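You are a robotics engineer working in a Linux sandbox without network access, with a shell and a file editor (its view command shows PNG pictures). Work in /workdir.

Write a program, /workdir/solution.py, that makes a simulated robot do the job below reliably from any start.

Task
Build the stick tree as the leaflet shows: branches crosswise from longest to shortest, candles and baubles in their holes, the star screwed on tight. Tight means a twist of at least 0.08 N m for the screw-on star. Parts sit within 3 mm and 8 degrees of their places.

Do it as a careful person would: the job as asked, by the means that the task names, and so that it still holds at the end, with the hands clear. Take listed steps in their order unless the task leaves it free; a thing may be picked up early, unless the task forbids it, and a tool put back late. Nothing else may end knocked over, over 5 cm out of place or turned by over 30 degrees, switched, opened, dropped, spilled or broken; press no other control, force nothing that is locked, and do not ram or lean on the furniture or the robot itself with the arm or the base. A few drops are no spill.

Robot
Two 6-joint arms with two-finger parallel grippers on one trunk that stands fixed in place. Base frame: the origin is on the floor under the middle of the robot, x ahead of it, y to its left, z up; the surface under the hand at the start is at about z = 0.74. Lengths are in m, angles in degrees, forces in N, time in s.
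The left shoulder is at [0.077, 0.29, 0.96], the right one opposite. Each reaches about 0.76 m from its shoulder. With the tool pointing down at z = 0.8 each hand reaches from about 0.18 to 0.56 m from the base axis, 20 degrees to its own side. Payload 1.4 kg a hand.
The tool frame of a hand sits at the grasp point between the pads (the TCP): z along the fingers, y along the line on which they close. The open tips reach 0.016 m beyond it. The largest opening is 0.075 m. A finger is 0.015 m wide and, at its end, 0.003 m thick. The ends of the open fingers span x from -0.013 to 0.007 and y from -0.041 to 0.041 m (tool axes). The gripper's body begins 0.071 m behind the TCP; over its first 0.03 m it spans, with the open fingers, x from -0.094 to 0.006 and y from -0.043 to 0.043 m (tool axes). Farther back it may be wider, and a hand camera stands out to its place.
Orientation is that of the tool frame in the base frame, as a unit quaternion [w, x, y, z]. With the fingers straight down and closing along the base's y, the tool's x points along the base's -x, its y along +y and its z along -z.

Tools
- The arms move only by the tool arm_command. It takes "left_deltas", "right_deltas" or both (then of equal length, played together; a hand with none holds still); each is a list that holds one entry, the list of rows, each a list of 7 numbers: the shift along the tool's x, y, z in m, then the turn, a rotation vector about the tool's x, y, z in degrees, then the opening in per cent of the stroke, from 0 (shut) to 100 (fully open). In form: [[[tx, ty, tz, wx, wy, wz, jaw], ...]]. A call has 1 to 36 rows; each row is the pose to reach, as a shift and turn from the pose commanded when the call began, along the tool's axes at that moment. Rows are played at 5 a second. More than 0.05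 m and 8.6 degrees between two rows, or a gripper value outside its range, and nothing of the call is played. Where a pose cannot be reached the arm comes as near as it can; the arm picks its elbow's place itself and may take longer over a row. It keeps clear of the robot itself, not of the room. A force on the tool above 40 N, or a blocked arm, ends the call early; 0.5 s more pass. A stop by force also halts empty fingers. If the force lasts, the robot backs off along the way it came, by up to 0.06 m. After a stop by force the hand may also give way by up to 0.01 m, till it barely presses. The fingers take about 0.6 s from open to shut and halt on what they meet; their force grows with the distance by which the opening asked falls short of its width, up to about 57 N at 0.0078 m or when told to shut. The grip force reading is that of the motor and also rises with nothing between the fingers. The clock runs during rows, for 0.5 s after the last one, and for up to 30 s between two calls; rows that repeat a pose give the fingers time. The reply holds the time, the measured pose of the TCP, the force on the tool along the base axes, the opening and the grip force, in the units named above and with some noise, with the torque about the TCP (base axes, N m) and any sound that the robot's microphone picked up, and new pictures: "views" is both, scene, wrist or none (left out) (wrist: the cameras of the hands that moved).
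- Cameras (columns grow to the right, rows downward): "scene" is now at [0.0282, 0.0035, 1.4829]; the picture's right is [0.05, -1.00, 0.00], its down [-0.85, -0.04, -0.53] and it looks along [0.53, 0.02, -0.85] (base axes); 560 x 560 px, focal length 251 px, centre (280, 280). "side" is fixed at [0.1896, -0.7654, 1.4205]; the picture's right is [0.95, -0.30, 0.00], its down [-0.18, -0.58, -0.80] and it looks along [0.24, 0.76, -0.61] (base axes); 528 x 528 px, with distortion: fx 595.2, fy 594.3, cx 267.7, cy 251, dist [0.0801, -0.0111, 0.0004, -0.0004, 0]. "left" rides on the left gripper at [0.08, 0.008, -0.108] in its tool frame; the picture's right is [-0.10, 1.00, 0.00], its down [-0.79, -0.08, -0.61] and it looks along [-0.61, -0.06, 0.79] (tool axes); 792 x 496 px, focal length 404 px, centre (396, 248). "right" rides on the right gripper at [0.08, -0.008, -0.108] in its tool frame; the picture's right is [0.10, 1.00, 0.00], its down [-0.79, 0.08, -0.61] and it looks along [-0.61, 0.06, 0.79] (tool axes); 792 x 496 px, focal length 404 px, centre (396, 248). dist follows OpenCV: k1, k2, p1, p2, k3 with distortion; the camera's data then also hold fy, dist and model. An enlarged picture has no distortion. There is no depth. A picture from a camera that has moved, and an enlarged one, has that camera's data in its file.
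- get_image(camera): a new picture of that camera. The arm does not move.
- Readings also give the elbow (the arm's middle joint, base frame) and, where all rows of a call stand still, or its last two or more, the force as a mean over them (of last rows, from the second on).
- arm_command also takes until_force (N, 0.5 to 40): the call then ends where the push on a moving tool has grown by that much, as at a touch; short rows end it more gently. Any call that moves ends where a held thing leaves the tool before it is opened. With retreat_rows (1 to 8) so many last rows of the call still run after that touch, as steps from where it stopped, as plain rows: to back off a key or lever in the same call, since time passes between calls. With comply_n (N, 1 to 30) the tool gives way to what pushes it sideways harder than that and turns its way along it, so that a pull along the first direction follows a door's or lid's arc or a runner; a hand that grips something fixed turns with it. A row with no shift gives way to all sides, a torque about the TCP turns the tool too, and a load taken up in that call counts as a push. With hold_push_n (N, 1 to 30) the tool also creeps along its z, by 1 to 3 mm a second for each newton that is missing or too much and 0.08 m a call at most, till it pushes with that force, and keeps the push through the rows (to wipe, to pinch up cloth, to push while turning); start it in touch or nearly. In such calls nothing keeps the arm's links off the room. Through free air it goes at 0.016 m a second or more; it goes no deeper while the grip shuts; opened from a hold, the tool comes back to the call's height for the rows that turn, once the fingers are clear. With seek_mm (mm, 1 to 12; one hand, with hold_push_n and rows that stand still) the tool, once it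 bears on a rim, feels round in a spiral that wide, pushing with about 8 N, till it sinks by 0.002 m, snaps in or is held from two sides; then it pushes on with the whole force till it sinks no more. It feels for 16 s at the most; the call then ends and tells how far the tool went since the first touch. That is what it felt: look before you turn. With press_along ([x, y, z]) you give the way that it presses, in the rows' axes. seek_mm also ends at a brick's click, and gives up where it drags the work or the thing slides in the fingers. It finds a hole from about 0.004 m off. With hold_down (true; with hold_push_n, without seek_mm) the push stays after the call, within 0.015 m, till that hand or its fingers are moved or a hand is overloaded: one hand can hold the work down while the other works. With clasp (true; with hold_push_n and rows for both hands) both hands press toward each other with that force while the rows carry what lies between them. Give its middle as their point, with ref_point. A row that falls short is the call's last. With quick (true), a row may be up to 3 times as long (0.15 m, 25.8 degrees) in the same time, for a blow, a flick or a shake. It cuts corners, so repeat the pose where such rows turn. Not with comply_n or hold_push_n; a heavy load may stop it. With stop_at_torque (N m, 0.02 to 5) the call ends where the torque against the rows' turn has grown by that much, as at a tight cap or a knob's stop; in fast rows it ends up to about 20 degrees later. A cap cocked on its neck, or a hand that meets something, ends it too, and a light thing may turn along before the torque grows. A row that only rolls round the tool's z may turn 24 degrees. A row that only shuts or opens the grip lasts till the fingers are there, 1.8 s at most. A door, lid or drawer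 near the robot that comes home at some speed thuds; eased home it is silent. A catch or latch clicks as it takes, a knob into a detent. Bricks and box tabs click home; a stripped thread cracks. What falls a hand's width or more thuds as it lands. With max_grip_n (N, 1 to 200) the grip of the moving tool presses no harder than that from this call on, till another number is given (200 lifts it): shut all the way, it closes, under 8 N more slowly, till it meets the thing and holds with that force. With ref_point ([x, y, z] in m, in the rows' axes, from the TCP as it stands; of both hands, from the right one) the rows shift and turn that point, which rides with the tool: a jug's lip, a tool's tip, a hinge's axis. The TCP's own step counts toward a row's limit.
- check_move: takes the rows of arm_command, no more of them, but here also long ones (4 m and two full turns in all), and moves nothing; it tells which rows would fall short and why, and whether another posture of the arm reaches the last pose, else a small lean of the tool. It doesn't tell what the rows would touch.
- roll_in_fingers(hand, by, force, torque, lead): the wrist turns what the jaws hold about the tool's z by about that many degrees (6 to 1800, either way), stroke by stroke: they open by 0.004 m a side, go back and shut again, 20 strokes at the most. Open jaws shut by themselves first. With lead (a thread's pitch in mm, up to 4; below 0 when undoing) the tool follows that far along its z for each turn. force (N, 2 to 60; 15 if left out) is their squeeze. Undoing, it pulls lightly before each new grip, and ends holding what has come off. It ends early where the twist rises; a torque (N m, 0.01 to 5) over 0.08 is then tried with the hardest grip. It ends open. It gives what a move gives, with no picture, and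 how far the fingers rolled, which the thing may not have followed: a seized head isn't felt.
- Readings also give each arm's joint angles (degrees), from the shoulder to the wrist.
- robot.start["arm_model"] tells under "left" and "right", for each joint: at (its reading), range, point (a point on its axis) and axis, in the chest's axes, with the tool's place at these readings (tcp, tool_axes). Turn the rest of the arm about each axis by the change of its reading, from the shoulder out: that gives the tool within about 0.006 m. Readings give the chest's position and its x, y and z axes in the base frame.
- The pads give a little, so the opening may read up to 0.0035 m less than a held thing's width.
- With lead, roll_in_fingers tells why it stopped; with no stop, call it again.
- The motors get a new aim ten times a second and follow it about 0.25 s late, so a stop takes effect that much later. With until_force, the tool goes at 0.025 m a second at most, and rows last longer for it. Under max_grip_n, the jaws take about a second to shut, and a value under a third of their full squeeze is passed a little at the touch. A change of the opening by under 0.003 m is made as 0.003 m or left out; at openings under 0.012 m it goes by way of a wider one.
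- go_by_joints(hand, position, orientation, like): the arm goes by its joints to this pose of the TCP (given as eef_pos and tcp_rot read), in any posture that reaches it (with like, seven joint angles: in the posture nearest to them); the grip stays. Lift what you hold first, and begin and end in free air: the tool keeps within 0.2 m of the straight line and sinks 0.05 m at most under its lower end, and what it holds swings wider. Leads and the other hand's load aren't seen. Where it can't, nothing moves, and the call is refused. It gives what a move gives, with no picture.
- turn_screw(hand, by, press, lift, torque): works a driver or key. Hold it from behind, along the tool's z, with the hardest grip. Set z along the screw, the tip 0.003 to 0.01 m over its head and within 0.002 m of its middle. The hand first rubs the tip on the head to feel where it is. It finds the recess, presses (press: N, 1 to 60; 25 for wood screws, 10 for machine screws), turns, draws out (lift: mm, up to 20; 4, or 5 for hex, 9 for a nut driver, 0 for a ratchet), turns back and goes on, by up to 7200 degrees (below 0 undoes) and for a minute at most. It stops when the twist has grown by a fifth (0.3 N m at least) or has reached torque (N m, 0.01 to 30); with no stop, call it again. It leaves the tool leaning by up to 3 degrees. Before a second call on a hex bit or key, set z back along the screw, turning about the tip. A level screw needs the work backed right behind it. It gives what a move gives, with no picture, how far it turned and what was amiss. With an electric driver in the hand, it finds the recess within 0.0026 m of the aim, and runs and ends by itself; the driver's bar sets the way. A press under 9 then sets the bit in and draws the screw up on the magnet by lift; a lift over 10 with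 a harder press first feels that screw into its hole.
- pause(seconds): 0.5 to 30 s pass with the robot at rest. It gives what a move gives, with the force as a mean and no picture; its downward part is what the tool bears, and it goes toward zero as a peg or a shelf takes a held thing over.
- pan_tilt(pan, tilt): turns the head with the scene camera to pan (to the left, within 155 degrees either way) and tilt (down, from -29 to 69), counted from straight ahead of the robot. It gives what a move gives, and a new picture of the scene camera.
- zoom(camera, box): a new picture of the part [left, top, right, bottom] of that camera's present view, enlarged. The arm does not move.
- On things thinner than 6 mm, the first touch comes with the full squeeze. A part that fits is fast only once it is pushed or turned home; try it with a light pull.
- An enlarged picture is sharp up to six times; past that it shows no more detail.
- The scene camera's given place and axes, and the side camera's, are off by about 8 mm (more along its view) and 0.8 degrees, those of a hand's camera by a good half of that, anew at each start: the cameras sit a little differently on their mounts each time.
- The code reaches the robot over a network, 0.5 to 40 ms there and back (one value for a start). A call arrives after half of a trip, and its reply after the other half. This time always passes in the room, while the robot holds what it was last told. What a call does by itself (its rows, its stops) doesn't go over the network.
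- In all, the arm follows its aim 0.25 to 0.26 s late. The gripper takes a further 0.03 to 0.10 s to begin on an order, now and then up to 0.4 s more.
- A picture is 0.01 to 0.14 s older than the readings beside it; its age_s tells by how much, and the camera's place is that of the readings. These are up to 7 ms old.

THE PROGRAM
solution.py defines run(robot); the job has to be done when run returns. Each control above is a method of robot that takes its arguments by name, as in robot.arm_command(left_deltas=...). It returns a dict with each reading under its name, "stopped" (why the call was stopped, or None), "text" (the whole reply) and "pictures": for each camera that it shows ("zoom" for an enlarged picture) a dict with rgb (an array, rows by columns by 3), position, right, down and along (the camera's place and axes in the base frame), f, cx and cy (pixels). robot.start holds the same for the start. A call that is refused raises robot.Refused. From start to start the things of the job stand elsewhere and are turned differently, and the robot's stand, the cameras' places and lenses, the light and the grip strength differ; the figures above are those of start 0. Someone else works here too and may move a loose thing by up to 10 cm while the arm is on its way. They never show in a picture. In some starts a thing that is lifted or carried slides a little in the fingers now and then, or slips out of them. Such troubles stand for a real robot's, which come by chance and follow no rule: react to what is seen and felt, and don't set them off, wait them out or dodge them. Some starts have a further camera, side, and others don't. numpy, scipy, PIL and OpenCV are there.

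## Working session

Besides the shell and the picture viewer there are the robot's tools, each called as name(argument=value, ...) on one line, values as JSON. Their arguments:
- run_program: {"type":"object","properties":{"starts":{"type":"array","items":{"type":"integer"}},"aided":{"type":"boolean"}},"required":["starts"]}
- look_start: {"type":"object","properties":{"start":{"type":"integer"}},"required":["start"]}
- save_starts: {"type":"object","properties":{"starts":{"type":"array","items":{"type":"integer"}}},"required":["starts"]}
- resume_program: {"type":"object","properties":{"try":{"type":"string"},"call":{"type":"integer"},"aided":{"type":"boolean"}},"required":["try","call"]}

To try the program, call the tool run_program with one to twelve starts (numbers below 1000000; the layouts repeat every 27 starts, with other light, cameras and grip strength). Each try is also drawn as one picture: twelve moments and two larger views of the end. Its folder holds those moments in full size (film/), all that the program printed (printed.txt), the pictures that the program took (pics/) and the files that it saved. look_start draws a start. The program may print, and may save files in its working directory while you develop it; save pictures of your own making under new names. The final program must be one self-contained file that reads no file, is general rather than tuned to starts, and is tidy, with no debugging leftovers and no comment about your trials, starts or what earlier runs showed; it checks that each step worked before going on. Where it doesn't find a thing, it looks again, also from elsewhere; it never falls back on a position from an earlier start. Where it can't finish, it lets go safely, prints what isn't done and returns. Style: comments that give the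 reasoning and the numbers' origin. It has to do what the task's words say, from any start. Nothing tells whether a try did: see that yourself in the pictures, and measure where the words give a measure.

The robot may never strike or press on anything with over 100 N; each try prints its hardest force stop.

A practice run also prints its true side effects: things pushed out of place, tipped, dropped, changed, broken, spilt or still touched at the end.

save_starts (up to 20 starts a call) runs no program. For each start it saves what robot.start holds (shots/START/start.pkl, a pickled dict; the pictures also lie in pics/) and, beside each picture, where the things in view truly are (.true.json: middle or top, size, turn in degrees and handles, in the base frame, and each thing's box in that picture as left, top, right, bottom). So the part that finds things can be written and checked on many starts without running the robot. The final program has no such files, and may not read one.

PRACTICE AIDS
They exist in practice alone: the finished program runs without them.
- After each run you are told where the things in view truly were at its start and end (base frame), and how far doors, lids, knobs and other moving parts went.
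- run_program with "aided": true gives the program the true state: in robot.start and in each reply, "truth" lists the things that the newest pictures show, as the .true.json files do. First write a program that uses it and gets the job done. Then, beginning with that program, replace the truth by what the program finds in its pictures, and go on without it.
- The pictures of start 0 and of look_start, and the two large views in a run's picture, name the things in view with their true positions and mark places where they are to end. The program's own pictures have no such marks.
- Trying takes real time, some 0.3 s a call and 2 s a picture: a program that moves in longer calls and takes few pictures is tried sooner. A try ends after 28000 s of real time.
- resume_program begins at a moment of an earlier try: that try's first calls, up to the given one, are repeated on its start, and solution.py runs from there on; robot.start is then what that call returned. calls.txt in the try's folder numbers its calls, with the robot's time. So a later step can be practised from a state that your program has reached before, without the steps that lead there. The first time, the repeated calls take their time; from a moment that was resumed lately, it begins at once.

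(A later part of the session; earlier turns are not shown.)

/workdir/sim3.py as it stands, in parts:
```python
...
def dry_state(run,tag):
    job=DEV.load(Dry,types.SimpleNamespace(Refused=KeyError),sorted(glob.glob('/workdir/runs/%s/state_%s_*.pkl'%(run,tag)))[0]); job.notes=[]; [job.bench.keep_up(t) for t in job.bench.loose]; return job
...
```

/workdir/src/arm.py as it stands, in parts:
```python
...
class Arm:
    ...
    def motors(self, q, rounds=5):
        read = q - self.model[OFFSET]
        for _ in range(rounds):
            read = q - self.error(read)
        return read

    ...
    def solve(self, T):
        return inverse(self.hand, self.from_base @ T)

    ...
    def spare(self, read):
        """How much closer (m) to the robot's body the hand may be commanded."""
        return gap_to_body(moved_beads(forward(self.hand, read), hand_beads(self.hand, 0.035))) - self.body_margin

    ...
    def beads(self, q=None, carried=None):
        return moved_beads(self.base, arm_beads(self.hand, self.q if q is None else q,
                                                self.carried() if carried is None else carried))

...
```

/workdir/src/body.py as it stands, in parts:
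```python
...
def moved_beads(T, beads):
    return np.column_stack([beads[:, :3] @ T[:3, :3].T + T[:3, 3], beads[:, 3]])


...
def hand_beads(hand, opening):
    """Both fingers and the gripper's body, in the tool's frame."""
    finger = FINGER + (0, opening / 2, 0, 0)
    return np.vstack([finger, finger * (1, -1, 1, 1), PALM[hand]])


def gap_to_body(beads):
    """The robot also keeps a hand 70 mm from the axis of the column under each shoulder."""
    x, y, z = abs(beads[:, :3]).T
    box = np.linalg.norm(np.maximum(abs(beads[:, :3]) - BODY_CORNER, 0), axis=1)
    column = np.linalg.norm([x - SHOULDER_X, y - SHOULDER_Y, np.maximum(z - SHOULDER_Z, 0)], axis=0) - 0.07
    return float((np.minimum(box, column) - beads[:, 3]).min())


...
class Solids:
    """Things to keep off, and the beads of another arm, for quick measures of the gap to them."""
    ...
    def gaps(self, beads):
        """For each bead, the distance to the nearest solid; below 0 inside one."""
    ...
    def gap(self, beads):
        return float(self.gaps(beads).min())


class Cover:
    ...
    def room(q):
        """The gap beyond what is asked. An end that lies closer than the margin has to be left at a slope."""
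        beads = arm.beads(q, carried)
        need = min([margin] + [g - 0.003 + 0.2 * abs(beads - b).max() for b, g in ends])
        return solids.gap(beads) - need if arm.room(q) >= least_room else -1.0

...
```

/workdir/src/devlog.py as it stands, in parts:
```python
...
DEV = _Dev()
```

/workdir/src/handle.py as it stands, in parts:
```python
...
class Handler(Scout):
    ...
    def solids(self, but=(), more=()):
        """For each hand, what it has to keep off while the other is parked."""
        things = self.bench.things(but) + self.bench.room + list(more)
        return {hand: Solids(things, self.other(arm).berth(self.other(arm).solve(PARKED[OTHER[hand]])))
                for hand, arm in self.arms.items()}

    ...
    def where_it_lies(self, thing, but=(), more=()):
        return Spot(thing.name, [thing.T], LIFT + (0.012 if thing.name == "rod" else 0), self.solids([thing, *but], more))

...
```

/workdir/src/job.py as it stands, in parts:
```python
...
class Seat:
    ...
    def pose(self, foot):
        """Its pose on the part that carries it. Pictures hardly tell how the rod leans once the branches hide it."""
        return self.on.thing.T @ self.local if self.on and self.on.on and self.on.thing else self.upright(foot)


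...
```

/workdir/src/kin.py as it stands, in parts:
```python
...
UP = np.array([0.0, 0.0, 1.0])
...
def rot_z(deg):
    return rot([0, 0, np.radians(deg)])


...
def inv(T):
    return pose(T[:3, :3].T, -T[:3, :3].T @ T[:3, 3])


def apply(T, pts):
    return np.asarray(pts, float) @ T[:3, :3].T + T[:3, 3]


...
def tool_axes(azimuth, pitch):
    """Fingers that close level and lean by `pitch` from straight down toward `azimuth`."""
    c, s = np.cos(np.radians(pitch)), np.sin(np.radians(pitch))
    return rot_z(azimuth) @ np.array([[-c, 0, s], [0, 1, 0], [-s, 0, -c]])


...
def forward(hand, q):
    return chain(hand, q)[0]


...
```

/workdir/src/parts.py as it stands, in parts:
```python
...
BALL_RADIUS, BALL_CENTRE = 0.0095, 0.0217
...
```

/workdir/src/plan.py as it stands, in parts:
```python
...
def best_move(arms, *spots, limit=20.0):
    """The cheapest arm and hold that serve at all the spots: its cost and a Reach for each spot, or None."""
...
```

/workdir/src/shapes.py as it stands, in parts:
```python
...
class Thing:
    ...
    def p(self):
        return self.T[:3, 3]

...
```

run_program(starts=[23,50,77,104,212,266], aided=true)

```text
start 23: the program ran to its end; ended at 145 s after 77 calls; force stops 0; side effects: none; picture: runs/036_start23/film.png
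truly, at the start (base frame, m): square trunk rod middle [0.474, 0.125, 0.855], turned -90.0 degrees; tree branch middle [0.349, 0.312, 0.759], turned -90.0 degrees; tree branch middle [0.409, -0.212, 0.759], turned -90.0 degrees; tree branch middle [0.24, 0.026, 0.759], turned -91.0 degrees; tree branch middle [0.409, 0.312, 0.759], turned -90.0 degrees; tree branch middle [0.236, 0.24, 0.759], turned -1.0 degrees; tree branch middle [0.349, -0.212, 0.759], turned -90.0 degrees; tree branch middle [0.214, -0.244, 0.759], turned 95.0 degrees; tree branch middle [0.272, 0.374, 0.759], turned -154.0 degrees; wooden candle middle [0.472, 0.215, 0.783], turned -90.0 degrees; wooden candle middle [0.472, -0.115, 0.783], turned -90.0 degrees; wooden candle middle [0.472, 0.27, 0.783], turned -90.0 degrees; wooden candle middle [0.472, -0.17, 0.783], turned -90.0 degrees; wooden bauble middle [0.36, 0.156, 0.764], turned -77.0 degrees; wooden bauble middle [0.438, 0.43, 0.764], turned -167.0 degrees; wooden bauble middle [0.353, -0.324, 0.764], turned -162.0 degrees
truly, at the end (base frame, m): square trunk rod middle [0.474, 0.125, 0.855], turned -90.0 degrees; tree branch middle [0.349, 0.312, 0.759], turned -90.0 degrees; tree branch middle [0.409, -0.212, 0.759], turned -90.0 degrees; tree branch middle [0.24, 0.026, 0.759], turned -91.0 degrees; tree branch middle [0.409, 0.312, 0.759], turned -90.0 degrees; tree branch middle [0.236, 0.24, 0.759], turned -1.0 degrees; tree branch middle [0.349, -0.212, 0.759], turned -90.0 degrees; tree branch middle [0.214, -0.244, 0.759], turned 95.0 degrees; tree branch middle [0.272, 0.374, 0.759], turned -154.0 degrees; wooden candle middle [0.472, 0.215, 0.783], turned -90.0 degrees; wooden candle middle [0.472, -0.115, 0.783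], turned -90.0 degrees; wooden candle middle [0.472, 0.27, 0.783], turned -90.0 degrees; wooden candle middle [0.472, -0.17, 0.783], turned -90.0 degrees; wooden bauble middle [0.36, 0.156, 0.764], turned -77.0 degrees; wooden bauble middle [-0.172, -0.107, 0.054], turned -13.0 degrees; wooden bauble middle [0.438, 0.43, 0.764], turned -167.0 degrees
T the fingers missed the bauble
out [ 0.366 -0.319  0.75 ] ['star', 'bauble']

start 50: the program ran to its end; ended at 142 s after 67 calls; force stops 0; side effects: tree bauble1 on the floor; tree bauble1 does not stay where it was left; picture: runs/036_start50/film.png
truly, at the start (base frame, m): square trunk rod middle [0.474, 0.125, 0.855], turned -90.0 degrees; tree branch middle [0.349, 0.312, 0.759], turned -90.0 degrees; tree branch middle [0.409, -0.212, 0.759], turned -90.0 degrees; tree branch middle [0.24, 0.026, 0.759], turned -91.0 degrees; tree branch middle [0.409, 0.312, 0.759], turned -90.0 degrees; tree branch middle [0.236, 0.24, 0.759], turned -1.0 degrees; tree branch middle [0.349, -0.212, 0.759], turned -90.0 degrees; tree branch middle [0.214, -0.244, 0.759], turned 95.0 degrees; tree branch middle [0.272, 0.374, 0.759], turned -154.0 degrees; wooden candle middle [0.472, 0.215, 0.783], turned -90.0 degrees; wooden candle middle [0.472, -0.115, 0.783], turned -90.0 degrees; wooden candle middle [0.472, 0.27, 0.783], turned -90.0 degrees; wooden candle middle [0.472, -0.17, 0.783], turned -90.0 degrees; wooden bauble middle [0.36, 0.156, 0.764], turned -77.0 degrees; wooden bauble middle [0.174, -0.148, 0.755], turned -135.0 degrees; wooden bauble middle [0.438, 0.43, 0.764], turned -167.0 degrees
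truly, at the end (base frame, m): square trunk rod middle [0.474, 0.125, 0.855], turned -90.0 degrees; tree branch middle [0.349, 0.312, 0.759], turned -90.0 degrees; tree branch middle [0.409, -0.212, 0.759], turned -90.0 degrees; tree branch middle [0.24, 0.026, 0.759], turned -91.0 degrees; tree branch middle [0.409, 0.312, 0.759], turned -90.0 degrees; tree branch middle [0.236, 0.24, 0.759], turned -1.0 degrees; tree branch middle [0.349, -0.212, 0.759], turned -90.0 degrees; tree branch middle [0.214, -0.244, 0.759], turned 95.0 degrees; tree branch middle [0.272, 0.374, 0.759], turned -154.0 degrees; wooden candle middle [0.472, 0.215, 0.783], turned -90.0 degrees; wooden candle middle [0.472, -0.115, 0.783], turned -90.0 degrees; wooden candle middle [0.472, 0.27, 0.783], turned -90.0 degrees; wooden candle middle [0.472, -0.17, 0.783], turned -90.0 degrees; wooden bauble middle [0.36, 0.156, 0.764], turned -77.0 degrees; wooden bauble middle [-0.338, -0.853, -0.287], turned -31.0 degrees; wooden bauble middle [0.438, 0.43, 0.764], turned -167.0 degrees
T the fingers missed the bauble
out [ 0.347 -0.321  0.75 ] ['bauble']

start 77: the program ran to its end; ended at 142 s after 67 calls; force stops 0; side effects: none; picture: runs/036_start77/film.png
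truly, at the start (base frame, m): square trunk rod middle [0.474, 0.125, 0.855], turned -90.0 degrees; tree branch middle [0.349, 0.312, 0.759], turned -90.0 degrees; tree branch middle [0.409, -0.212, 0.759], turned -90.0 degrees; tree branch middle [0.24, 0.026, 0.759], turned -91.0 degrees; tree branch middle [0.409, 0.312, 0.759], turned -90.0 degrees; tree branch middle [0.236, 0.24, 0.759], turned -1.0 degrees; tree branch middle [0.349, -0.212, 0.759], turned -90.0 degrees; tree branch middle [0.214, -0.244, 0.759], turned 95.0 degrees; tree branch middle [0.272, 0.374, 0.759], turned -154.0 degrees; wooden candle middle [0.472, 0.215, 0.783], turned -90.0 degrees; wooden candle middle [0.472, -0.115, 0.783], turned -90.0 degrees; wooden candle middle [0.472, 0.27, 0.783], turned -90.0 degrees; wooden candle middle [0.472, -0.17, 0.783], turned -90.0 degrees; wooden bauble middle [0.36, 0.156, 0.764], turned -77.0 degrees; wooden bauble middle [0.174, -0.148, 0.755], turned -135.0 degrees; wooden bauble middle [0.438, 0.43, 0.764], turned -167.0 degrees
truly, at the end (base frame, m): square trunk rod middle [0.474, 0.125, 0.855], turned -90.0 degrees; tree branch middle [0.349, 0.312, 0.759], turned -90.0 degrees; tree branch middle [0.409, -0.212, 0.759], turned -90.0 degrees; tree branch middle [0.24, 0.026, 0.759], turned -91.0 degrees; tree branch middle [0.409, 0.312, 0.759], turned -90.0 degrees; tree branch middle [0.236, 0.24, 0.759], turned -1.0 degrees; tree branch middle [0.349, -0.212, 0.759], turned -90.0 degrees; tree branch middle [0.214, -0.244, 0.759], turned 95.0 degrees; tree branch middle [0.272, 0.374, 0.759], turned -154.0 degrees; wooden candle middle [0.472, 0.215, 0.783], turned -90.0 degrees; wooden candle middle [0.472, -0.115, 0.783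], turned -90.0 degrees; wooden candle middle [0.472, 0.27, 0.783], turned -90.0 degrees; wooden candle middle [0.472, -0.17, 0.783], turned -90.0 degrees; wooden bauble middle [0.36, 0.156, 0.764], turned -77.0 degrees; wooden bauble middle [0.157, -0.163, 0.054], turned -118.0 degrees; wooden bauble middle [0.438, 0.43, 0.764], turned -167.0 degrees
T the fingers missed the bauble
out [ 0.359 -0.315  0.75 ] ['bauble']

start 104: the program ran to its end; ended at 182 s after 80 calls; force stops 0; side effects: none; picture: runs/036_start104/film.png
truly, at the start (base frame, m): square trunk rod middle [0.474, 0.125, 0.855], turned -90.0 degrees; tree branch middle [0.349, 0.312, 0.759], turned -90.0 degrees; tree branch middle [0.409, -0.212, 0.759], turned -90.0 degrees; tree branch middle [0.24, 0.026, 0.759], turned -91.0 degrees; tree branch middle [0.409, 0.312, 0.759], turned -90.0 degrees; tree branch middle [0.236, 0.24, 0.759], turned -1.0 degrees; tree branch middle [0.349, -0.212, 0.759], turned -90.0 degrees; tree branch middle [0.214, -0.244, 0.759], turned 95.0 degrees; tree branch middle [0.272, 0.374, 0.759], turned -154.0 degrees; wooden candle middle [0.472, 0.215, 0.783], turned -90.0 degrees; wooden candle middle [0.472, -0.115, 0.783], turned -90.0 degrees; wooden candle middle [0.472, 0.27, 0.783], turned -90.0 degrees; wooden candle middle [0.472, -0.17, 0.783], turned -90.0 degrees; wooden bauble middle [0.36, 0.156, 0.764], turned -77.0 degrees; wooden bauble middle [0.174, -0.148, 0.755], turned -135.0 degrees; wooden bauble middle [0.438, 0.43, 0.764], turned -167.0 degrees
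truly, at the end (base frame, m): square trunk rod middle [0.474, 0.125, 0.855], turned -90.0 degrees; tree branch middle [0.349, 0.312, 0.759], turned -90.0 degrees; tree branch middle [0.409, -0.212, 0.759], turned -90.0 degrees; tree branch middle [0.24, 0.026, 0.759], turned -91.0 degrees; tree branch middle [0.409, 0.312, 0.759], turned -90.0 degrees; tree branch middle [0.236, 0.24, 0.759], turned -1.0 degrees; tree branch middle [0.349, -0.212, 0.759], turned -90.0 degrees; tree branch middle [0.214, -0.244, 0.759], turned 95.0 degrees; tree branch middle [0.272, 0.374, 0.759], turned -154.0 degrees; wooden candle middle [0.472, 0.215, 0.783], turned -90.0 degrees; wooden candle middle [0.472, -0.115, 0.783], turned -90.0 degrees; wooden candle middle [0.472, 0.27, 0.783], turned -90.0 degrees; wooden candle middle [0.472, -0.17, 0.783], turned -90.0 degrees; wooden bauble middle [0.36, 0.156, 0.764], turned -77.0 degrees; wooden bauble middle [0.295, -0.144, 0.764], turned 131.0 degrees; wooden bauble middle [0.438, 0.43, 0.764], turned -167.0 degrees
out [ 0.31  -0.14   0.749] []

start 212: the program ran to its end; ended at 146 s after 77 calls; force stops 0; side effects: tree bauble1 on the floor; picture: runs/036_start212/film.png
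truly, at the start (base frame, m): square trunk rod middle [0.474, 0.125, 0.855], turned -90.0 degrees; tree branch middle [0.349, 0.312, 0.759], turned -90.0 degrees; tree branch middle [0.409, -0.212, 0.759], turned -90.0 degrees; tree branch middle [0.24, 0.026, 0.759], turned -91.0 degrees; tree branch middle [0.409, 0.312, 0.759], turned -90.0 degrees; tree branch middle [0.236, 0.24, 0.759], turned -1.0 degrees; tree branch middle [0.349, -0.212, 0.759], turned -90.0 degrees; tree branch middle [0.214, -0.244, 0.759], turned 95.0 degrees; tree branch middle [0.272, 0.374, 0.759], turned -154.0 degrees; wooden candle middle [0.472, 0.215, 0.783], turned -90.0 degrees; wooden candle middle [0.472, -0.115, 0.783], turned -90.0 degrees; wooden candle middle [0.472, 0.27, 0.783], turned -90.0 degrees; wooden candle middle [0.472, -0.17, 0.783], turned -90.0 degrees; wooden bauble middle [0.36, 0.156, 0.764], turned -77.0 degrees; wooden bauble middle [0.174, -0.148, 0.755], turned -135.0 degrees; wooden bauble middle [0.438, 0.43, 0.764], turned -167.0 degrees
truly, at the end (base frame, m): square trunk rod middle [0.474, 0.125, 0.855], turned -90.0 degrees; tree branch middle [0.349, 0.312, 0.759], turned -90.0 degrees; tree branch middle [0.409, -0.212, 0.759], turned -90.0 degrees; tree branch middle [0.24, 0.026, 0.759], turned -91.0 degrees; tree branch middle [0.409, 0.312, 0.759], turned -90.0 degrees; tree branch middle [0.236, 0.24, 0.759], turned -1.0 degrees; tree branch middle [0.349, -0.212, 0.759], turned -90.0 degrees; tree branch middle [0.214, -0.244, 0.759], turned 95.0 degrees; tree branch middle [0.272, 0.374, 0.759], turned -154.0 degrees; wooden candle middle [0.472, 0.215, 0.783], turned -90.0 degrees; wooden candle middle [0.472, -0.115, 0.783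], turned -90.0 degrees; wooden candle middle [0.472, 0.27, 0.783], turned -90.0 degrees; wooden candle middle [0.472, -0.17, 0.783], turned -90.0 degrees; wooden bauble middle [0.36, 0.156, 0.764], turned -77.0 degrees; wooden bauble middle [0.361, -0.038, 0.008], turned 131.0 degrees; wooden bauble middle [0.438, 0.43, 0.764], turned -167.0 degrees
T the fingers missed the bauble
out [ 0.336 -0.335  0.75 ] ['bauble']

start 266: the program ran to its end; ended at 88 s after 44 calls; force stops 0; side effects: none; picture: runs/036_start266/film.png
truly, at the start (base frame, m): square trunk rod middle [0.474, 0.125, 0.855], turned -90.0 degrees; tree branch middle [0.349, 0.312, 0.759], turned -90.0 degrees; tree branch middle [0.409, -0.212, 0.759], turned -90.0 degrees; tree branch middle [0.24, 0.026, 0.759], turned -91.0 degrees; tree branch middle [0.409, 0.312, 0.759], turned -90.0 degrees; tree branch middle [0.236, 0.24, 0.759], turned -1.0 degrees; tree branch middle [0.349, -0.212, 0.759], turned -90.0 degrees; tree branch middle [0.214, -0.244, 0.759], turned 95.0 degrees; tree branch middle [0.272, 0.374, 0.759], turned -154.0 degrees; wooden candle middle [0.472, 0.215, 0.783], turned -90.0 degrees; wooden candle middle [0.472, -0.115, 0.783], turned -90.0 degrees; wooden candle middle [0.472, 0.27, 0.783], turned -90.0 degrees; wooden candle middle [0.472, -0.17, 0.783], turned -90.0 degrees; wooden bauble middle [0.36, 0.156, 0.764], turned -77.0 degrees; wooden bauble middle [0.174, -0.148, 0.755], turned -135.0 degrees; wooden bauble middle [0.438, 0.43, 0.764], turned -167.0 degrees
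truly, at the end (base frame, m): square trunk rod middle [0.474, 0.125, 0.855], turned -90.0 degrees; tree branch middle [0.349, 0.312, 0.759], turned -90.0 degrees; tree branch middle [0.409, -0.212, 0.759], turned -90.0 degrees; tree branch middle [0.24, 0.026, 0.759], turned -91.0 degrees; tree branch middle [0.409, 0.312, 0.759], turned -90.0 degrees; tree branch middle [0.236, 0.24, 0.759], turned -1.0 degrees; tree branch middle [0.349, -0.212, 0.759], turned -90.0 degrees; tree branch middle [0.214, -0.244, 0.759], turned 95.0 degrees; tree branch middle [0.272, 0.374, 0.759], turned -154.0 degrees; wooden candle middle [0.472, 0.215, 0.783], turned -90.0 degrees; wooden candle middle [0.472, -0.115, 0.783], turned -90.0 degrees; wooden candle middle [0.472, 0.27, 0.783], turned -90.0 degrees; wooden candle middle [0.472, -0.17, 0.783], turned -90.0 degrees; wooden bauble middle [0.36, 0.156, 0.764], turned -77.0 degrees; wooden bauble middle [0.174, -0.148, 0.755], turned -135.0 degrees; wooden bauble middle [0.438, 0.43, 0.764], turned -167.0 degrees
out [ 0.352 -0.324  0.749] []
```

```bash
cd /workdir; for s in 23 50 77 104 212; do echo "== $s"; grep -A14 "shift bauble" runs/036_start$s/dev.txt | cut -c1-150; done; sed -n '/def surroundings/,/^def /p' src/parts.py; cat src/body.py | head -70
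```

```text
== 23
[55] shift bauble right [ 0.188 -0.143  0.74 ] [ 0.473 -0.338  0.749] 
[57] travel left 29 rows, miss [ 1.6 -0.6  0.9] [-0.35 -0.    0.25 -0.04  0.06  0.13] None
[58] travel right 12 rows, miss [ 0.6 -1.4 -2.8] [-0.18  0.43 -0.08 -0.49 -0.23  0.37] None
[59] pick bauble score 1.00 seen 18 moved 0.0015 10.0 up 1.00
[61] pick bauble score 1.00 seen 20 moved 0.0001 3.3 up 1.00
[61]    settle [-2.4 -2.6  0.6] back [ 1.3 -0.   4.8]
[62]    settle [-0.6  0.1 -0.6] back 
[63]    settle [-4.2 -1.1 -5. ] back [-0.7 -0.2  0.6]
[64]    settle [-1.1 -1.5 -1.3] back 
[65]    settle [-1.1 -1.  -0.1] back 
[65] at grip [-1.1 -1.  -0.1] opening 0.035 asked 0.035
[66] gripped 0.0 0.019
[67] TROUBLE the fingers missed the bauble
[69] travel right 14 rows, miss [ 0.2  0.6 -1.5] [ 0.    0.14 -0.21 -0.12  0.3   0.38] None
[77] survey [('branch 3', [0.253, 0.032, 0.759]), ('branch 8', [0.285, 0.381, 0.759]), ('branch 5', [0.249, 0.246, 0.759]), ('branch 4', [0.423, 0.318
== 50
[50] shift bauble right [ 0.166 -0.147  0.74 ] [ 0.265 -0.264  0.749] 
[52] travel left 29 rows, miss [0.8 0.1 0.4] [-0.04 -0.29 -0.12 -0.33 -0.06 -0.18] None
[53] travel right 12 rows, miss [ 0.6 -1.8 -1.5] [-0.29  0.15 -0.15 -0.28 -0.25  0.28] None
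[54] pick bauble score 1.00 seen 17 moved 0.0017 3.4 up 1.00
[56] pick bauble score 1.00 seen 19 moved 0.0002 2.2 up 1.00
[56]    settle [-0.2 -0.1  0.6] back [ 1.3 -0.   4.8]
[57]    settle [0.8 0.1 0.3] back 
[58]    settle [-2.8 -0.3 -4.6] back [-0.7 -0.2  0.6]
[59]    settle [-4.2 -3.3 -0.8] back 
[60]    settle [ 0.1 -0.9 -0.1] back 
[60] at grip [ 0.1 -0.9 -0.1] opening 0.035 asked 0.035
[61] gripped 0.0 0.019
[62] TROUBLE the fingers missed the bauble
[64] travel right 13 rows, miss [-2.7  1.1 -0.4] [-0.02 -0.42 -0.54  0.14  0.05  0.34] None
[67] survey [('branch 5', [0.23, 0.243, 0.759]), ('branch 4', [0.403, 0.315, 0.759]), ('branch 8', [0.266, 0.378, 0.759]), ('branch 3', [0.234, 0.028,
== 77
[50] shift bauble right [ 0.176 -0.142  0.74 ] [ 0.473 -0.338  0.749] 
[52] travel left 29 rows, miss [-0.4  1.1 -0.8] [ 0.29  0.14 -0.06 -0.03 -0.13 -0.5 ] None
[53] travel right 12 rows, miss [-0.7 -0.7 -0.4] [ 0.04 -0.14 -0.3  -0.21 -0.15 -0.13] None
[54] pick bauble score 1.00 seen 17 moved 0.0020 2.8 up 1.00
[56] pick bauble score 1.00 seen 19 moved 0.0001 1.9 up 1.00
[56]    settle [-0.7  0.5 -0.3] back [ 1.3 -0.   4.8]
[57]    settle [-0.9  0.2  0.9] back 
[58]    settle [-3.3  0.3 -3.8] back [-0.7 -0.2  0.6]
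[59]    settle [-4.7 -3.1  0.2] back 
[60]    settle [-0.9 -0.6 -0.5] back 
[60] at grip [-0.9 -0.6 -0.5] opening 0.035 asked 0.035
[61] gripped 0.0 0.019
[62] TROUBLE the fingers missed the bauble
[64] travel right 13 rows, miss [-3.2  1.4 -2.4] [-0.22 -0.41 -0.98 -0.14  0.32  0.37] None
[67] survey [('branch 7', [0.22, -0.237, 0.759]), ('branch 3', [0.242, 0.034, 0.759]), ('branch 5', [0.234, 0.248, 0.759]), ('branch 4', [0.407, 0.322
== 104
[53] shift bauble right [ 0.189 -0.143  0.74 ] [ 0.31  -0.14   0.749] 
[54] travel right 16 rows, miss [-0.8  1.4  0.1] [ 0.19  0.01 -0.01 -0.05  0.3  -0.17] None
[55] pick bauble score 1.00 seen 17 moved 0.0014 6.7 up 1.00
[57] pick bauble score 1.00 seen 19 moved 0.0000 2.5 up 1.00
[57]    settle [0.9 0.3 0.2] back [ 1.3 -0.1  4.7]
[58]    settle [ 0.1 -0.1  0.3] back 
[59]    settle [-2.6 -0.1 -4.1] back [-0.7 -0.3  0.7]
[60]    settle [-5.  -2.5 -0.2] back 
[61]    settle [-1.1 -0.3 -0.3] back 
[61] at grip [-1.1 -0.3 -0.3] opening 0.035 asked 0.035
[62] gripped 0.0176 0.019
[63] lifted 1.00 19 grip off [0.6 0.  0.7 0.  0.  0. ]
[64] travel right 18 rows, miss [-0.1  0.3  0.7] [ 0.1  -0.2   0.07  0.23 -0.07 -0.08] bauble
[66] travel left 28 rows, miss [-0.5  0.1 -2.8] [ 0.03  0.38  0.   -0.05 -0.27 -0.23] None
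[68]    held bauble [[30.96, 0.99]] [ -0.    0.2  -2.   -1.2 -23.5  -0.9]
== 212
[55] shift bauble right [ 0.157 -0.157  0.74 ] [ 0.283 -0.188  0.749] 
[57] travel left 34 rows, miss [0.3 0.4 0.3] [ 0.03 -0.    0.09 -0.03  0.07  0.22] None
[58] travel right 12 rows, miss [ 0.3 -1.4 -1. ] [-0.13  0.25  0.04  0.02 -0.33 -0.03] None
[59] pick bauble score 1.00 seen 17 moved 0.0015 2.5 up 1.00
[61] pick bauble score 1.00 seen 17 moved 0.0001 1.5 up 1.00
[61]    settle [-0.6  0.3  1.2] back [-0.7 -0.2  0.7]
[62]    settle [-2.8 -1.8  0.1] back 
[63]    settle [-2.9 -0.2 -4.4] back [-0.7 -0.1  0.6]
[64]    settle [-1.9 -1.8 -0.7] back 
[65]    settle [ 0.2 -0.2 -0.5] back 
[65] at grip [ 0.2 -0.2 -0.5] opening 0.0351 asked 0.035
[66] gripped 0.0 0.019
[67] TROUBLE the fingers missed the bauble
[69] travel right 14 rows, miss [-1.5  1.3 -1.3] [ 0.01  0.07 -0.31  0.16  0.18 -0.09] None
[77] survey [('branch 5', [0.225, 0.231, 0.759]), ('branch 3', [0.226, 0.017, 0.759]), ('branch 8', [0.262, 0.366, 0.759]), ('branch 4', [0.399, 0.302
def surroundings(frame):
    """What the arms have to keep off besides the kit: the table, the peg, the tray and the walls."""
    s = Shape().box((1.2, 3.0), -0.3, -BOARD_HEIGHT, (0.385, 0)).post(0.006, -0.003, 0.009, (0.123, -0.075))
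    s.box((0.13, 0.11), -0.02, 0.02, (0.25, -0.185))
    s.box((0.2, 3.0), 0, 1.0, (0.57, 0)).box((3.0, 0.2), -0.5, 1.0, (0, 0.75))
    return Thing(s, frame, name="room")


def leaflet_card(T):
# ---------------------------------------------------------------- room for the arms
# An arm is a string of beads (x, y, z, radius), measured from pictures that one hand took of the other.

FULL_OPENING = 0.075
BODY_CORNER = np.array([0.16, 0.431, 0.85])  # of the box that the robot keeps its commands out of, as check_move tells it


def finger_beads():
    """One finger with its pad at y = 0. Rows: tool z, least and most x, thickness."""
    rows = ((0.0142, -0.009, 0.005, 0.0036), (0.009, -0.014, 0.0055, 0.004), (0.003, -0.019, 0.006, 0.0046),
            (-0.003, -0.024, 0.006, 0.0056), (-0.010, -0.030, 0.0065, 0.0075), (-0.019, -0.037, 0.007, 0.011),
            (-0.030, -0.050, 0.008, 0.015), (-0.046, -0.096, 0.009, 0.021))
    return np.array([(x, t / 2, z, t / 2) for z, low, high, t in rows
                     for x in np.linspace(low + t / 2, high - t / 2, int((high - low) / max(t, 0.0055)) + 1)])


def palm_beads(hand):
    beads = [(x, y, -0.070, 0.015) for x in np.linspace(-0.083, -0.011, 4) for y in np.linspace(-0.033, 0.033, 4)]
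    beads += [(-0.044, 0, z, 0.033) for z in (-0.1, -0.125, -0.15, -0.175)] + [(-0.078, 0, -0.1, 0.02)]
    beads += [(x, 0.004 * SIDE[hand], -0.118, 0.013) for x in np.linspace(0, 0.06, 5)]
    return np.array(beads + [(0.083, 0.008 * SIDE[hand], -0.115, 0.019)])


FINGER = finger_beads()
PALM = {hand: palm_beads(hand) for hand in HANDS}


def moved_beads(T, beads):
    return np.column_stack([beads[:, :3] @ T[:3, :3].T + T[:3, 3], beads[:, 3]])


def specks(points):
    """Points as beads with no size."""
    return np.pad(np.atleast_2d(points), ((0, 0), (0, 1)))


def hand_beads(hand, opening):
    """Both fingers and the gripper's body, in the tool's frame."""
    finger = FINGER + (0, opening / 2, 0, 0)
    return np.vstack([finger, finger * (1, -1, 1, 1), PALM[hand]])


def gap_to_body(beads):
    """The robot also keeps a hand 70 mm from the axis of the column under each shoulder."""
    x, y, z = abs(beads[:, :3]).T
    box = np.linalg.norm(np.maximum(abs(beads[:, :3]) - BODY_CORNER, 0), axis=1)
    column = np.linalg.norm([x - SHOULDER_X, y - SHOULDER_Y, np.maximum(z - SHOULDER_Z, 0)], axis=0) - 0.07
    return float((np.minimum(box, column) - beads[:, 3]).min())


def link_weights():
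    """The links' beads as mixtures of shoulder, elbow, forearm's root, wrist, hand's root and the motor that
    stands out from there, with their radii."""
    spans = ((0, 1, 6, 0.042), (1, 2, 2, 0.05), (2, 3, 7, 0.04), (3, 4, 2, 0.045), (4, 5, 3, 0.036))
    rows = [(np.eye(6)[a] * (1 - s) + np.eye(6)[b] * s, r) for a, b, n, r in spans for s in np.linspace(0, 1, n)]
    return np.array([w for w, _ in rows[1:]]), np.array([r for _, r in rows[1:]])


LINK_MIX, LINK_RADII = link_weights()


def arm_beads(hand, q, carried):
    """The whole arm at joint angles q; `carried` are the beads that ride in the tool's frame."""
    T, points, axes = chain(hand, q)
    root = points[2] + rot(axes[1] * (q[1] - q[2]))[:, 2] * FOREARM[1]
    knots = np.array([points[1], points[2], root, points[3], points[4], points[4] + 0.068 * axes[4]])
    return np.vstack([np.column_stack([LINK_MIX @ knots, LINK_RADII]), moved_beads(T, carried)])


class Solids:
```

View /workdir/runs/036_start77/film.png

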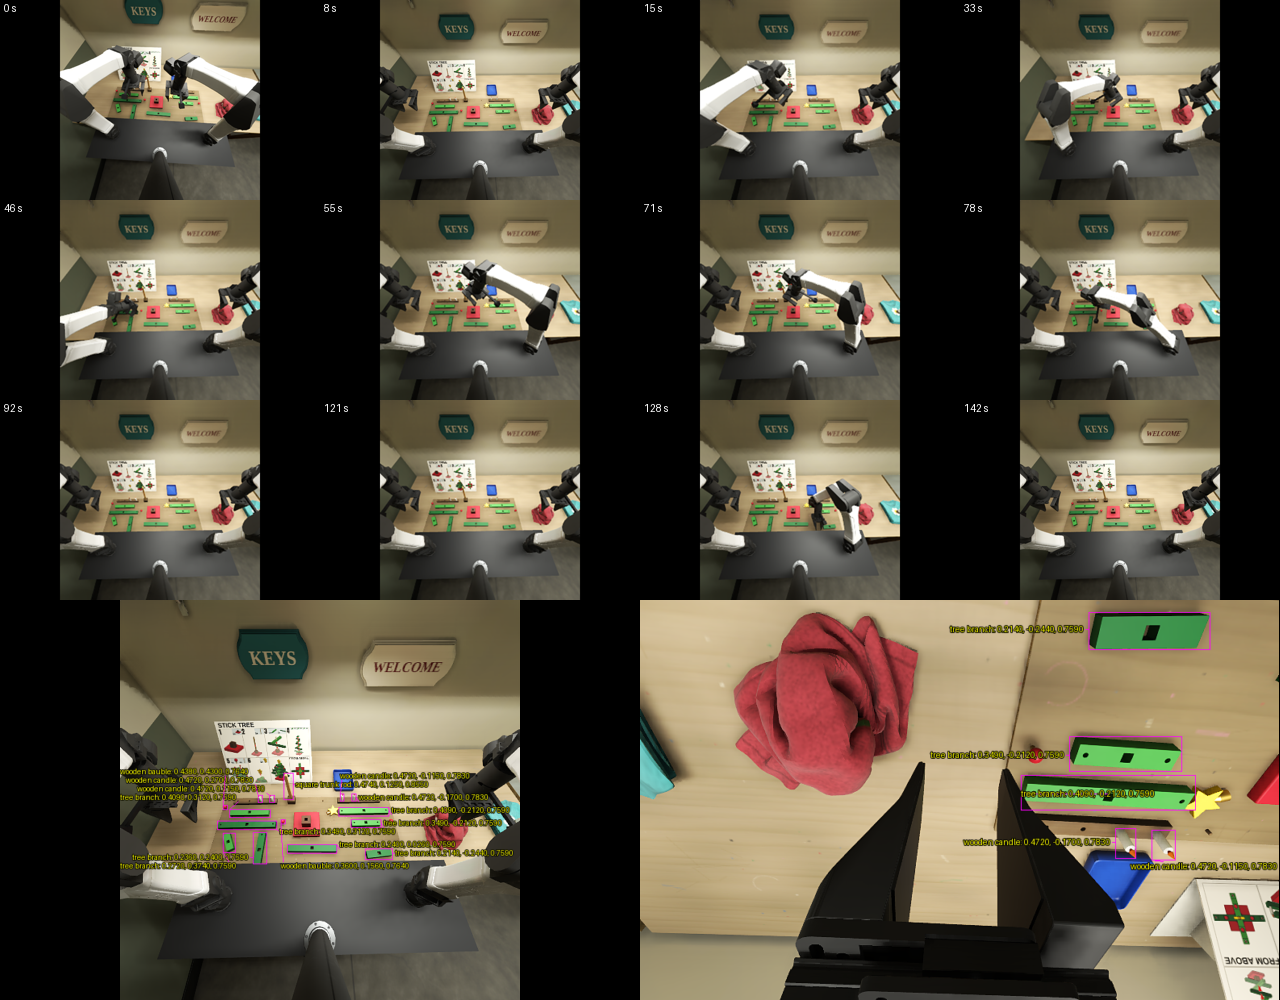

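```bash
cd /workdir && sed -n 70,110p src/body.py; grep -n "gap_to_body\|STAND\b\|stand" src/*.py | grep -v "stand_off\|^src/x" | cut -c1-220; sed -n '/def room/,/^    def /p' src/arm.py; cat t138.py
```

```text
class Solids:
    """Things to keep off, and the beads of another arm, for quick measures of the gap to them."""

    def __init__(self, things, beads=None):
        rows = [(inv(t.T @ T), half, radius) for t in things for T, half, radius in t.shape.solids]
        self.turn = np.hstack([T[:3, :3].T for T, _, _ in rows])
        self.shift = np.hstack([T[:3, 3] for T, _, _ in rows])
        self.half, self.radius = np.hstack([half for _, half, _ in rows]), np.array([r for _, _, r in rows])
        self.beads = beads

    def gaps(self, beads):
        """For each bead, the distance to the nearest solid; below 0 inside one."""
        out = abs(beads[:, :3] @ self.turn + self.shift) - self.half
        x, y, z = out[:, 0::3], out[:, 1::3], out[:, 2::3]
        far = np.sqrt(np.maximum(x, 0) ** 2 + np.maximum(y, 0) ** 2 + np.maximum(z, 0) ** 2)
        far = (far + np.minimum(np.maximum(np.maximum(x, y), z), 0) - self.radius).min(1)
        if self.beads is not None:
            far = np.minimum(far, (cdist(beads[:, :3], self.beads[:, :3]) - self.beads[:, 3]).min(1))
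        return far - beads[:, 3]

    def gap(self, beads):
        return float(self.gaps(beads).min())


class Cover:
    """Beads as something that hides what lies behind them from a camera."""

    def __init__(self, beads, margin=0.0015, carrier=None):
        self.beads, self.margin, self.carrier = beads, margin, carrier
        self.T, self.shape, self.bounds = np.eye(4), self, (np.zeros(3), np.inf)

    def hides(self, eye, points, margin):
        centres = self.beads[:, :3] - eye
        apart = np.linalg.norm(centres, axis=1)
        keep = apart > self.beads[:, 3] + 0.03  # a hand's camera is not hidden by its own mount
        sight = points - eye
        length = np.linalg.norm(sight, axis=1, keepdims=True)
        along = sight / length @ centres[keep].T
        reach = np.clip(along, 0, length)
        return (apart[keep] ** 2 - 2 * along * reach + reach ** 2 < (self.beads[keep, 3] + margin) ** 2).any(1)

src/arm.py:175:        return gap_to_body(moved_beads(forward(self.hand, read), hand_beads(self.hand, 0.035))) - self.body_margin
src/body.py:43:def gap_to_body(beads):
src/body.py:53:    stands out from there, with their radii."""
src/handle.py:191:        """Poses in which a part could rest clear of the others, each with the rack in whose hole it would stand,
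src/handle.py:244:                # An ornament is safest in a hole, and much easier to set into the tree if it stands than if it lies.
src/handle.py:283:        """Put down what a hand holds. If the fingertips stand out under it, it is let go a little higher."""
src/job.py:304:        """Measure with the head by how many degrees each branch stands turned on the foot."""
src/parts.py:74:    """The star stands in its x-z plane, on the mouth of its sleeve."""
src/parts.py:93:# stands in a hole, and one that was measured before.
src/parts.py:155:def robot_stand():
src/parts.py:156:    """The plate that the arms stand on, and the post of the head."""
src/parts.py:159:    return Thing(s, np.eye(4), name="stand")
src/plan.py:47:            if pitch < 0 and abs(roll) < 30:  # under the robot's stand the pads reach just past its middle
src/plan.py:50:        # its camera just off the stand. That will do for moving the bauble away.
src/plan.py:116:    """An arm at a spot: the part's pose T, how far each finger stands off it when open, and what that costs."""
src/shapes.py:25:        radius), which stand for the thing while a hand moves it."""
src/survey.py:53:# votes, since most baubles stand (on the board or the table) and a shadow may pass for a stem.
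src/survey.py:64:    """Whether the views so far leave it open if a bauble stands or lies. One clear view gives some 30 votes."""
src/survey.py:69:def stands_out(view, tone, by):
src/survey.py:122:        self.room = [surroundings(frame), robot_stand()]
src/survey.py:207:        One stands on its stem, leans its ball on something, or lies with the stem any way round: on the floor,
src/survey.py:247:            for mask in stands_out(view, yellow, 12), stands_out(view, 255 - view.soft[..., 1], 25):  # its top, and its shade
src/survey.py:256:            for pixels, area in self.unexplained(view, stands_out(view, grey, 30), 1.5e-4, covers, ("board", "branch", "foot", "rack")):
src/survey.py:272:            for pixels, area in self.unexplained(view, stands_out(view, yellow, 22), 4e-4, covers):
    def room(self, q):
        """Degrees left to the nearest joint limit, or like figures for the robot's body: its last 8 mm count as 4 to 3."""
        if q is None:
            return -90.0
        room = room_in_joints(q - self.model[OFFSET])
        if room > -5 and (room < 15 or forward(self.hand, q)[0, 3] < BODY_CORNER[0] + 0.22):
            read = self.motors(q, 1)
            spare = 1000 * self.spare(read)
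            room = min(room_in_joints(read), elbow_bend(q) - 12, max(spare - 4, 3 + spare / 8), 3 + spare)
        return room

    def carried(self, opening=None, held=True):
from sim3 import *
DEV.out=io.StringIO()
for run in ('032_start104','028_start50'):
    job=dry_state(run,'awake'); b=job.bench
    t=min((t for t in b.loose if t.name=='bauble'),key=lambda t:t.p[0]); every=b.loose; print(run,[(x.name,x.p.round(3)) for x in every if np.linalg.norm(x.p-t.p)<.16])
    for a in job.arms.values(): a.body_margin=.006
    b.loose=[t]; spot=job.where_it_lies(t)
    for z in (.0135,.015,.0165,.018):
        out=[]
        for x in (-.003,0,.003):
            for pitch in (-31,-33,-35,-37):
                h=Hold(tool_axes(0,pitch),BALL_CENTRE*UP,(x,0,z),.019,9,False)
                for lim in (1,1.3,1.7):
                    r=spot.cheapest(job.arms['right'],h,lim)
                    if r: out.append('x%+.0f p%d t%.1f c%.1f sp%.1f'%(1000*x,pitch,lim,r.cost,1000*r.arm.spare(r.arm.motors(r.arm.solve(r.T@h.T),1)))); break
        print(z,out)
```

```bash
cd /workdir && sed -n 155,160p src/parts.py; sed -n 168,176p src/arm.py; grep -n "body_margin" src/*.py | cut -c1-200; cat sim3.py | head -30; sed -n '/^def tool_axes/,/^def /p' src/kin.py
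```

```text
def robot_stand():
    """The plate that the arms stand on, and the post of the head."""
    s = Shape().box((0.26, 0.94), 0.82, 0.895, (0.035, 0)).post(0.09, 0.85, 1.6).post(0.2, 1.4, 1.62, (0.02, 0))
    s.lump(list(itertools.product((-0.095, 0.168), (-0.47, 0.47), (0.82, 0.895))))
    return Thing(s, np.eye(4), name="stand")
            q = self.solve(turned(T, lean * axis, apply(T, point)))
            if q is not None and min(elbow_bend(q), elbow_bend(self.motors(q, 1))) > 15:
                break
        return q

    def spare(self, read):
        """How much closer (m) to the robot's body the hand may be commanded."""
        return gap_to_body(moved_beads(forward(self.hand, read), hand_beads(self.hand, 0.035))) - self.body_margin

src/arm.py:89:        self.body_margin = 0.006  # the robot keeps its commands 5 mm off its body
src/arm.py:175:        return gap_to_body(moved_beads(forward(self.hand, read), hand_beads(self.hand, 0.035))) - self.body_margin
src/rig.py:70:            arm.body_margin += 0.003 * ("robot's body" in reply["text"])
"""sim3.py TAG RUN... : dry planner from saved states"""
from sim2 import *
def dry_state(run,tag):
    job=DEV.load(Dry,types.SimpleNamespace(Refused=KeyError),sorted(glob.glob('/workdir/runs/%s/state_%s_*.pkl'%(run,tag)))[0]); job.notes=[]; [job.bench.keep_up(t) for t in job.bench.loose]; return job
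if __name__=='__main__':
  DEV.out=io.StringIO()
  for run in sys.argv[2:]:
    job=dry_state(run,sys.argv[1]); t0=time.time()
    try:
        while job.empty_seats():
            name=job.empty_seats()[0].name
            if not any(t.name==name for t in job.bench.loose): job.notes.append('none'); job.take_in(job.empty_seats()[0],part(name,np.eye(4)),job.empty_seats()[0].pose(job.bench.foot)); continue
            job.make_room(); job.fill(*job.fetch(job.empty_seats(name)))
        res='ok'
    except Trouble as t: res='FAIL %s'%t
    print(run,res,' '.join(job.notes),'%.0f s'%(time.time()-t0),flush=True)
def tool_axes(azimuth, pitch):
    """Fingers that close level and lean by `pitch` from straight down toward `azimuth`."""
    c, s = np.cos(np.radians(pitch)), np.sin(np.radians(pitch))
    return rot_z(azimuth) @ np.array([[-c, 0, s], [0, 1, 0], [-s, 0, -c]])


# ---------------------------------------------------------------- the arms' geometry
# Link sizes from robot.start["arm_model"]. Joint angles are in radians and, for both arms alike,
# zero with the upper arm upright, the forearm level and the fingers straight down.

SHOULDER_X, SHOULDER_Y, SHOULDER_Z, SHOULDER_OUT = 0.06, 0.30, 0.96, 0.02
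UPPER_ARM, FOREARM, WRIST = 0.264, (0.245, 0.060), 0.074
TCP_ASIDE, TCP_AHEAD = 0.044, 0.1663
JOINT_LOW = np.radians([-148, -88, -85, -178, -88, -118])
JOINT_HIGH = np.radians([148, 118, 88, -2, 88, 118])
FOREARM_LENGTH = float(np.hypot(*FOREARM))
FOREARM_RISE = float(np.arctan2(FOREARM[1], FOREARM[0]))


def chain(hand, q):
```

```bash
cd /workdir && export OMP_NUM_THREADS=1; grep -n "room\[" src/*.py | grep -v "^src/x" | cut -c1-200; cat > t139.py <<'E'
from sim3 import *
DEV.out=io.StringIO()
for run in ('035_start23','035_start50','035_start77','035_start104','035_start212','035_start266'):
    job=dry_state(run,'end'); b=job.bench
    t=min((t for t in b.loose if t.name=='bauble'),key=lambda t:t.p[0])
    m=best_move(job.arms.values(),job.where_it_lies(t))
    print(run,t.p.round(4),'stand',b.room[1].p.round(4),end=' ')
    if m:
        r=m[1]; T=r.T@r.hold.T; a=r.arm; q=a.solve(T)
        c=apply(inv(r.hold.T),BALL_CENTRE*UP)
        rd=forward(a.hand,a.motors(q,1))
        print('contact',(c*1000).round(1),'z',T[:3,2].round(2),'y',T[:3,1].round(2),'spare %.1f'%(1000*a.spare(a.motors(q,1))),'read ball',apply(rd,c).round(4),'plate gap %.1f'%(1000*Solids([b.room[1]]).gap(a.beads(q)[12:])))
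    else: print()
E
python t139.py
```

```text
src/devlog.py:41:        st = dict(arms=A, frame=job.bench.frame, card=job.bench.room[2].T, foot=th(job.bench.foot), loose=[th(t) for t in job.bench.loose], built=[th(t) for t in job.bench.built], hea
src/devlog.py:55:        job.bench.room[1].T = blend(*(a.base for a in job.arms.values()), 0.5)
src/handle.py:194:        near = Solids(bench.loose + bench.room[1:])
src/rig.py:179:        covers = self.bench.room[1:]
src/scout.py:37:        self.bench.room[1].T = blend(*(arm.base for arm in self.arms.values()), 0.5)
src/survey.py:143:        things = [self.room[0], self.foot] + self.fixed[1:] + [t for t in self.built if t.name.startswith("branch")]
src/survey.py:156:        depth = -Solids(self.fixed[3:4] + self.room[:1]).gap(specks(points))
035_start23 [ 0.1869 -0.1432  0.7397] stand [0.0157 0.0044 0.0002] contact [-0.5  0.  17. ] z [-0.57 -0.07 -0.82] y [-0.13  0.99 -0.  ] spare 1.1 read ball [ 0.1734 -0.1492  0.7627] plate gap 7.1
035_start50 [ 0.1673 -0.1442  0.7395] stand [-0.0022  0.0021  0.0002] contact [-0.5  0.  17. ] z [-0.57 -0.01 -0.82] y [-0.01  1.   -0.  ] spare 3.2 read ball [ 0.1734 -0.1471  0.7615] plate gap 5.9
035_start77 [ 0.1777 -0.1419  0.7403] stand [0.0047 0.0029 0.0002] contact [-0.5  0.  16. ] z [-0.57 -0.02 -0.82] y [-0.03  1.   -0.  ] spare 2.9 read ball [ 0.1737 -0.1484  0.7624] plate gap 6.3
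035_start104 [ 0.1892 -0.1429  0.7395] stand [0.0178 0.0028 0.0002] contact [-0.5  0.  17. ] z [-0.57 -0.   -0.82] y [-0.  1. -0.] spare 3.5 read ball [ 0.1735 -0.1471  0.7617] plate gap 6.6
035_start212 [ 0.158  -0.1554  0.7395] stand [-0.0102 -0.007   0.0003] contact [-0.5  0.  18. ] z [-0.57  0.   -0.82] y [ 0.  1. -0.] spare 4.4 read ball [ 0.1738 -0.1472  0.7613] plate gap 6.7
035_start266 [ 0.1727 -0.1369  0.7397] stand [0.0028 0.0111 0.0002] contact [-0.5  0.  17. ] z [-0.57 -0.07 -0.82] y [-0.12  0.99 -0.  ] spare 0.3 read ball [ 0.1724 -0.1495  0.7625] plate gap 6.5
```

```bash
cd /workdir && export OMP_NUM_THREADS=1; cat > t140.py <<'E'
from sim3 import *
from scipy.optimize import differential_evolution
DEV.out=io.StringIO()
for run in ('035_start23','035_start77'):
    job=dry_state(run,'end'); b=job.bench; a=job.arms['right']
    t=min((t for t in b.loose if t.name=='bauble'),key=lambda t:t.p[0]); b.loose=[t]
    S=job.solids([t])['right']; ball=apply(t.T,BALL_CENTRE*UP)
    for z,op,act in ((.0135,.027,0),(.0135,.027,1),(.0125,.027,0),(.0145,.027,0)):
        hb=hand_beads('right',op)
        def ev(v):
            R=tool_axes(v[0],v[1])@rot_z(v[2]); T=pose(R,ball-R@(v[3],0,z)); q=a.solve(T)
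            if q is None: return 99,-1,None
            rd=forward('right',a.motors(q,1))
            sp=gap_to_body(moved_beads(rd,hb if act else hand_beads('right',.035)))-.006
            B=moved_beads(T,hb); need=np.minimum(.0008+.035*np.linalg.norm(B[:,:3]-T[:3,3],axis=1),.01); g=S.gaps(B)
            return -(g/need).min(),sp,g
        def f(v):
            c,sp,_=ev(v); return c+1000*max(0,.001-sp)
        r=differential_evolution(f,[(-70,70),(-45,-15),(-70,70),(-.004,.003)],seed=1,maxiter=40,popsize=12,tol=1e-3,polish=False)
        c,sp,g=ev(r.x); print(run,z,op,act,'az,pitch,roll,x',r.x.round(4),'tight %.2f spare %.1f cam %.1f min %.1f'%(-1/c,1000*sp,1000*g[-1],1000*g[:-1].min()),flush=True)
E
python t140.py; ls runs/036_start77/pics | tail -20
```

```text
035_start23 0.0135 0.027 0 az,pitch,roll,x [ -1.8195 -34.9111  -0.0167  -0.001 ] tight 1.86 spare 1.1 cam 3.1 min 2.3
035_start23 0.0135 0.027 1 az,pitch,roll,x [ -1.9014 -34.9215   0.1752  -0.0011] tight 1.85 spare 1.0 cam 3.1 min 2.3
035_start23 0.0125 0.027 0 az,pitch,roll,x [ -1.9921 -34.7891  -0.0123  -0.0004] tight 3.08 spare 1.0 cam 1.9 min 1.4
035_start23 0.0145 0.027 0 az,pitch,roll,x [ -1.7517 -35.0504   0.2978  -0.0017] tight 1.32 spare 1.1 cam 4.4 min 3.3
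035_start77 0.0135 0.027 0 az,pitch,roll,x [ -1.1017 -35.1654  -0.0785  -0.002 ] tight 1.43 spare 1.0 cam 4.0 min 3.0
035_start77 0.0135 0.027 1 az,pitch,roll,x [ -0.2584 -35.0713   0.9633  -0.0021] tight 1.43 spare 1.0 cam 4.0 min 3.0
035_start77 0.0125 0.027 0 az,pitch,roll,x [ -1.0119 -35.0086  -0.0378  -0.0013] tight 2.08 spare 1.0 cam 2.8 min 2.1
035_start77 0.0145 0.027 0 az,pitch,roll,x [ -0.8947 -35.2956   0.3567  -0.0028] tight 1.08 spare 1.0 cam 5.3 min 4.0
048_right.json
048_right.png
051_right.json
051_right.png
053_right.json
053_right.png
057_right.json
057_right.png
063_left.json
063_left.png
068_right.json
068_right.png
070_right.json
070_right.png
081_zoom.json
081_zoom.png
082_zoom.json
082_zoom.png
083_zoom.json
083_zoom.png
```

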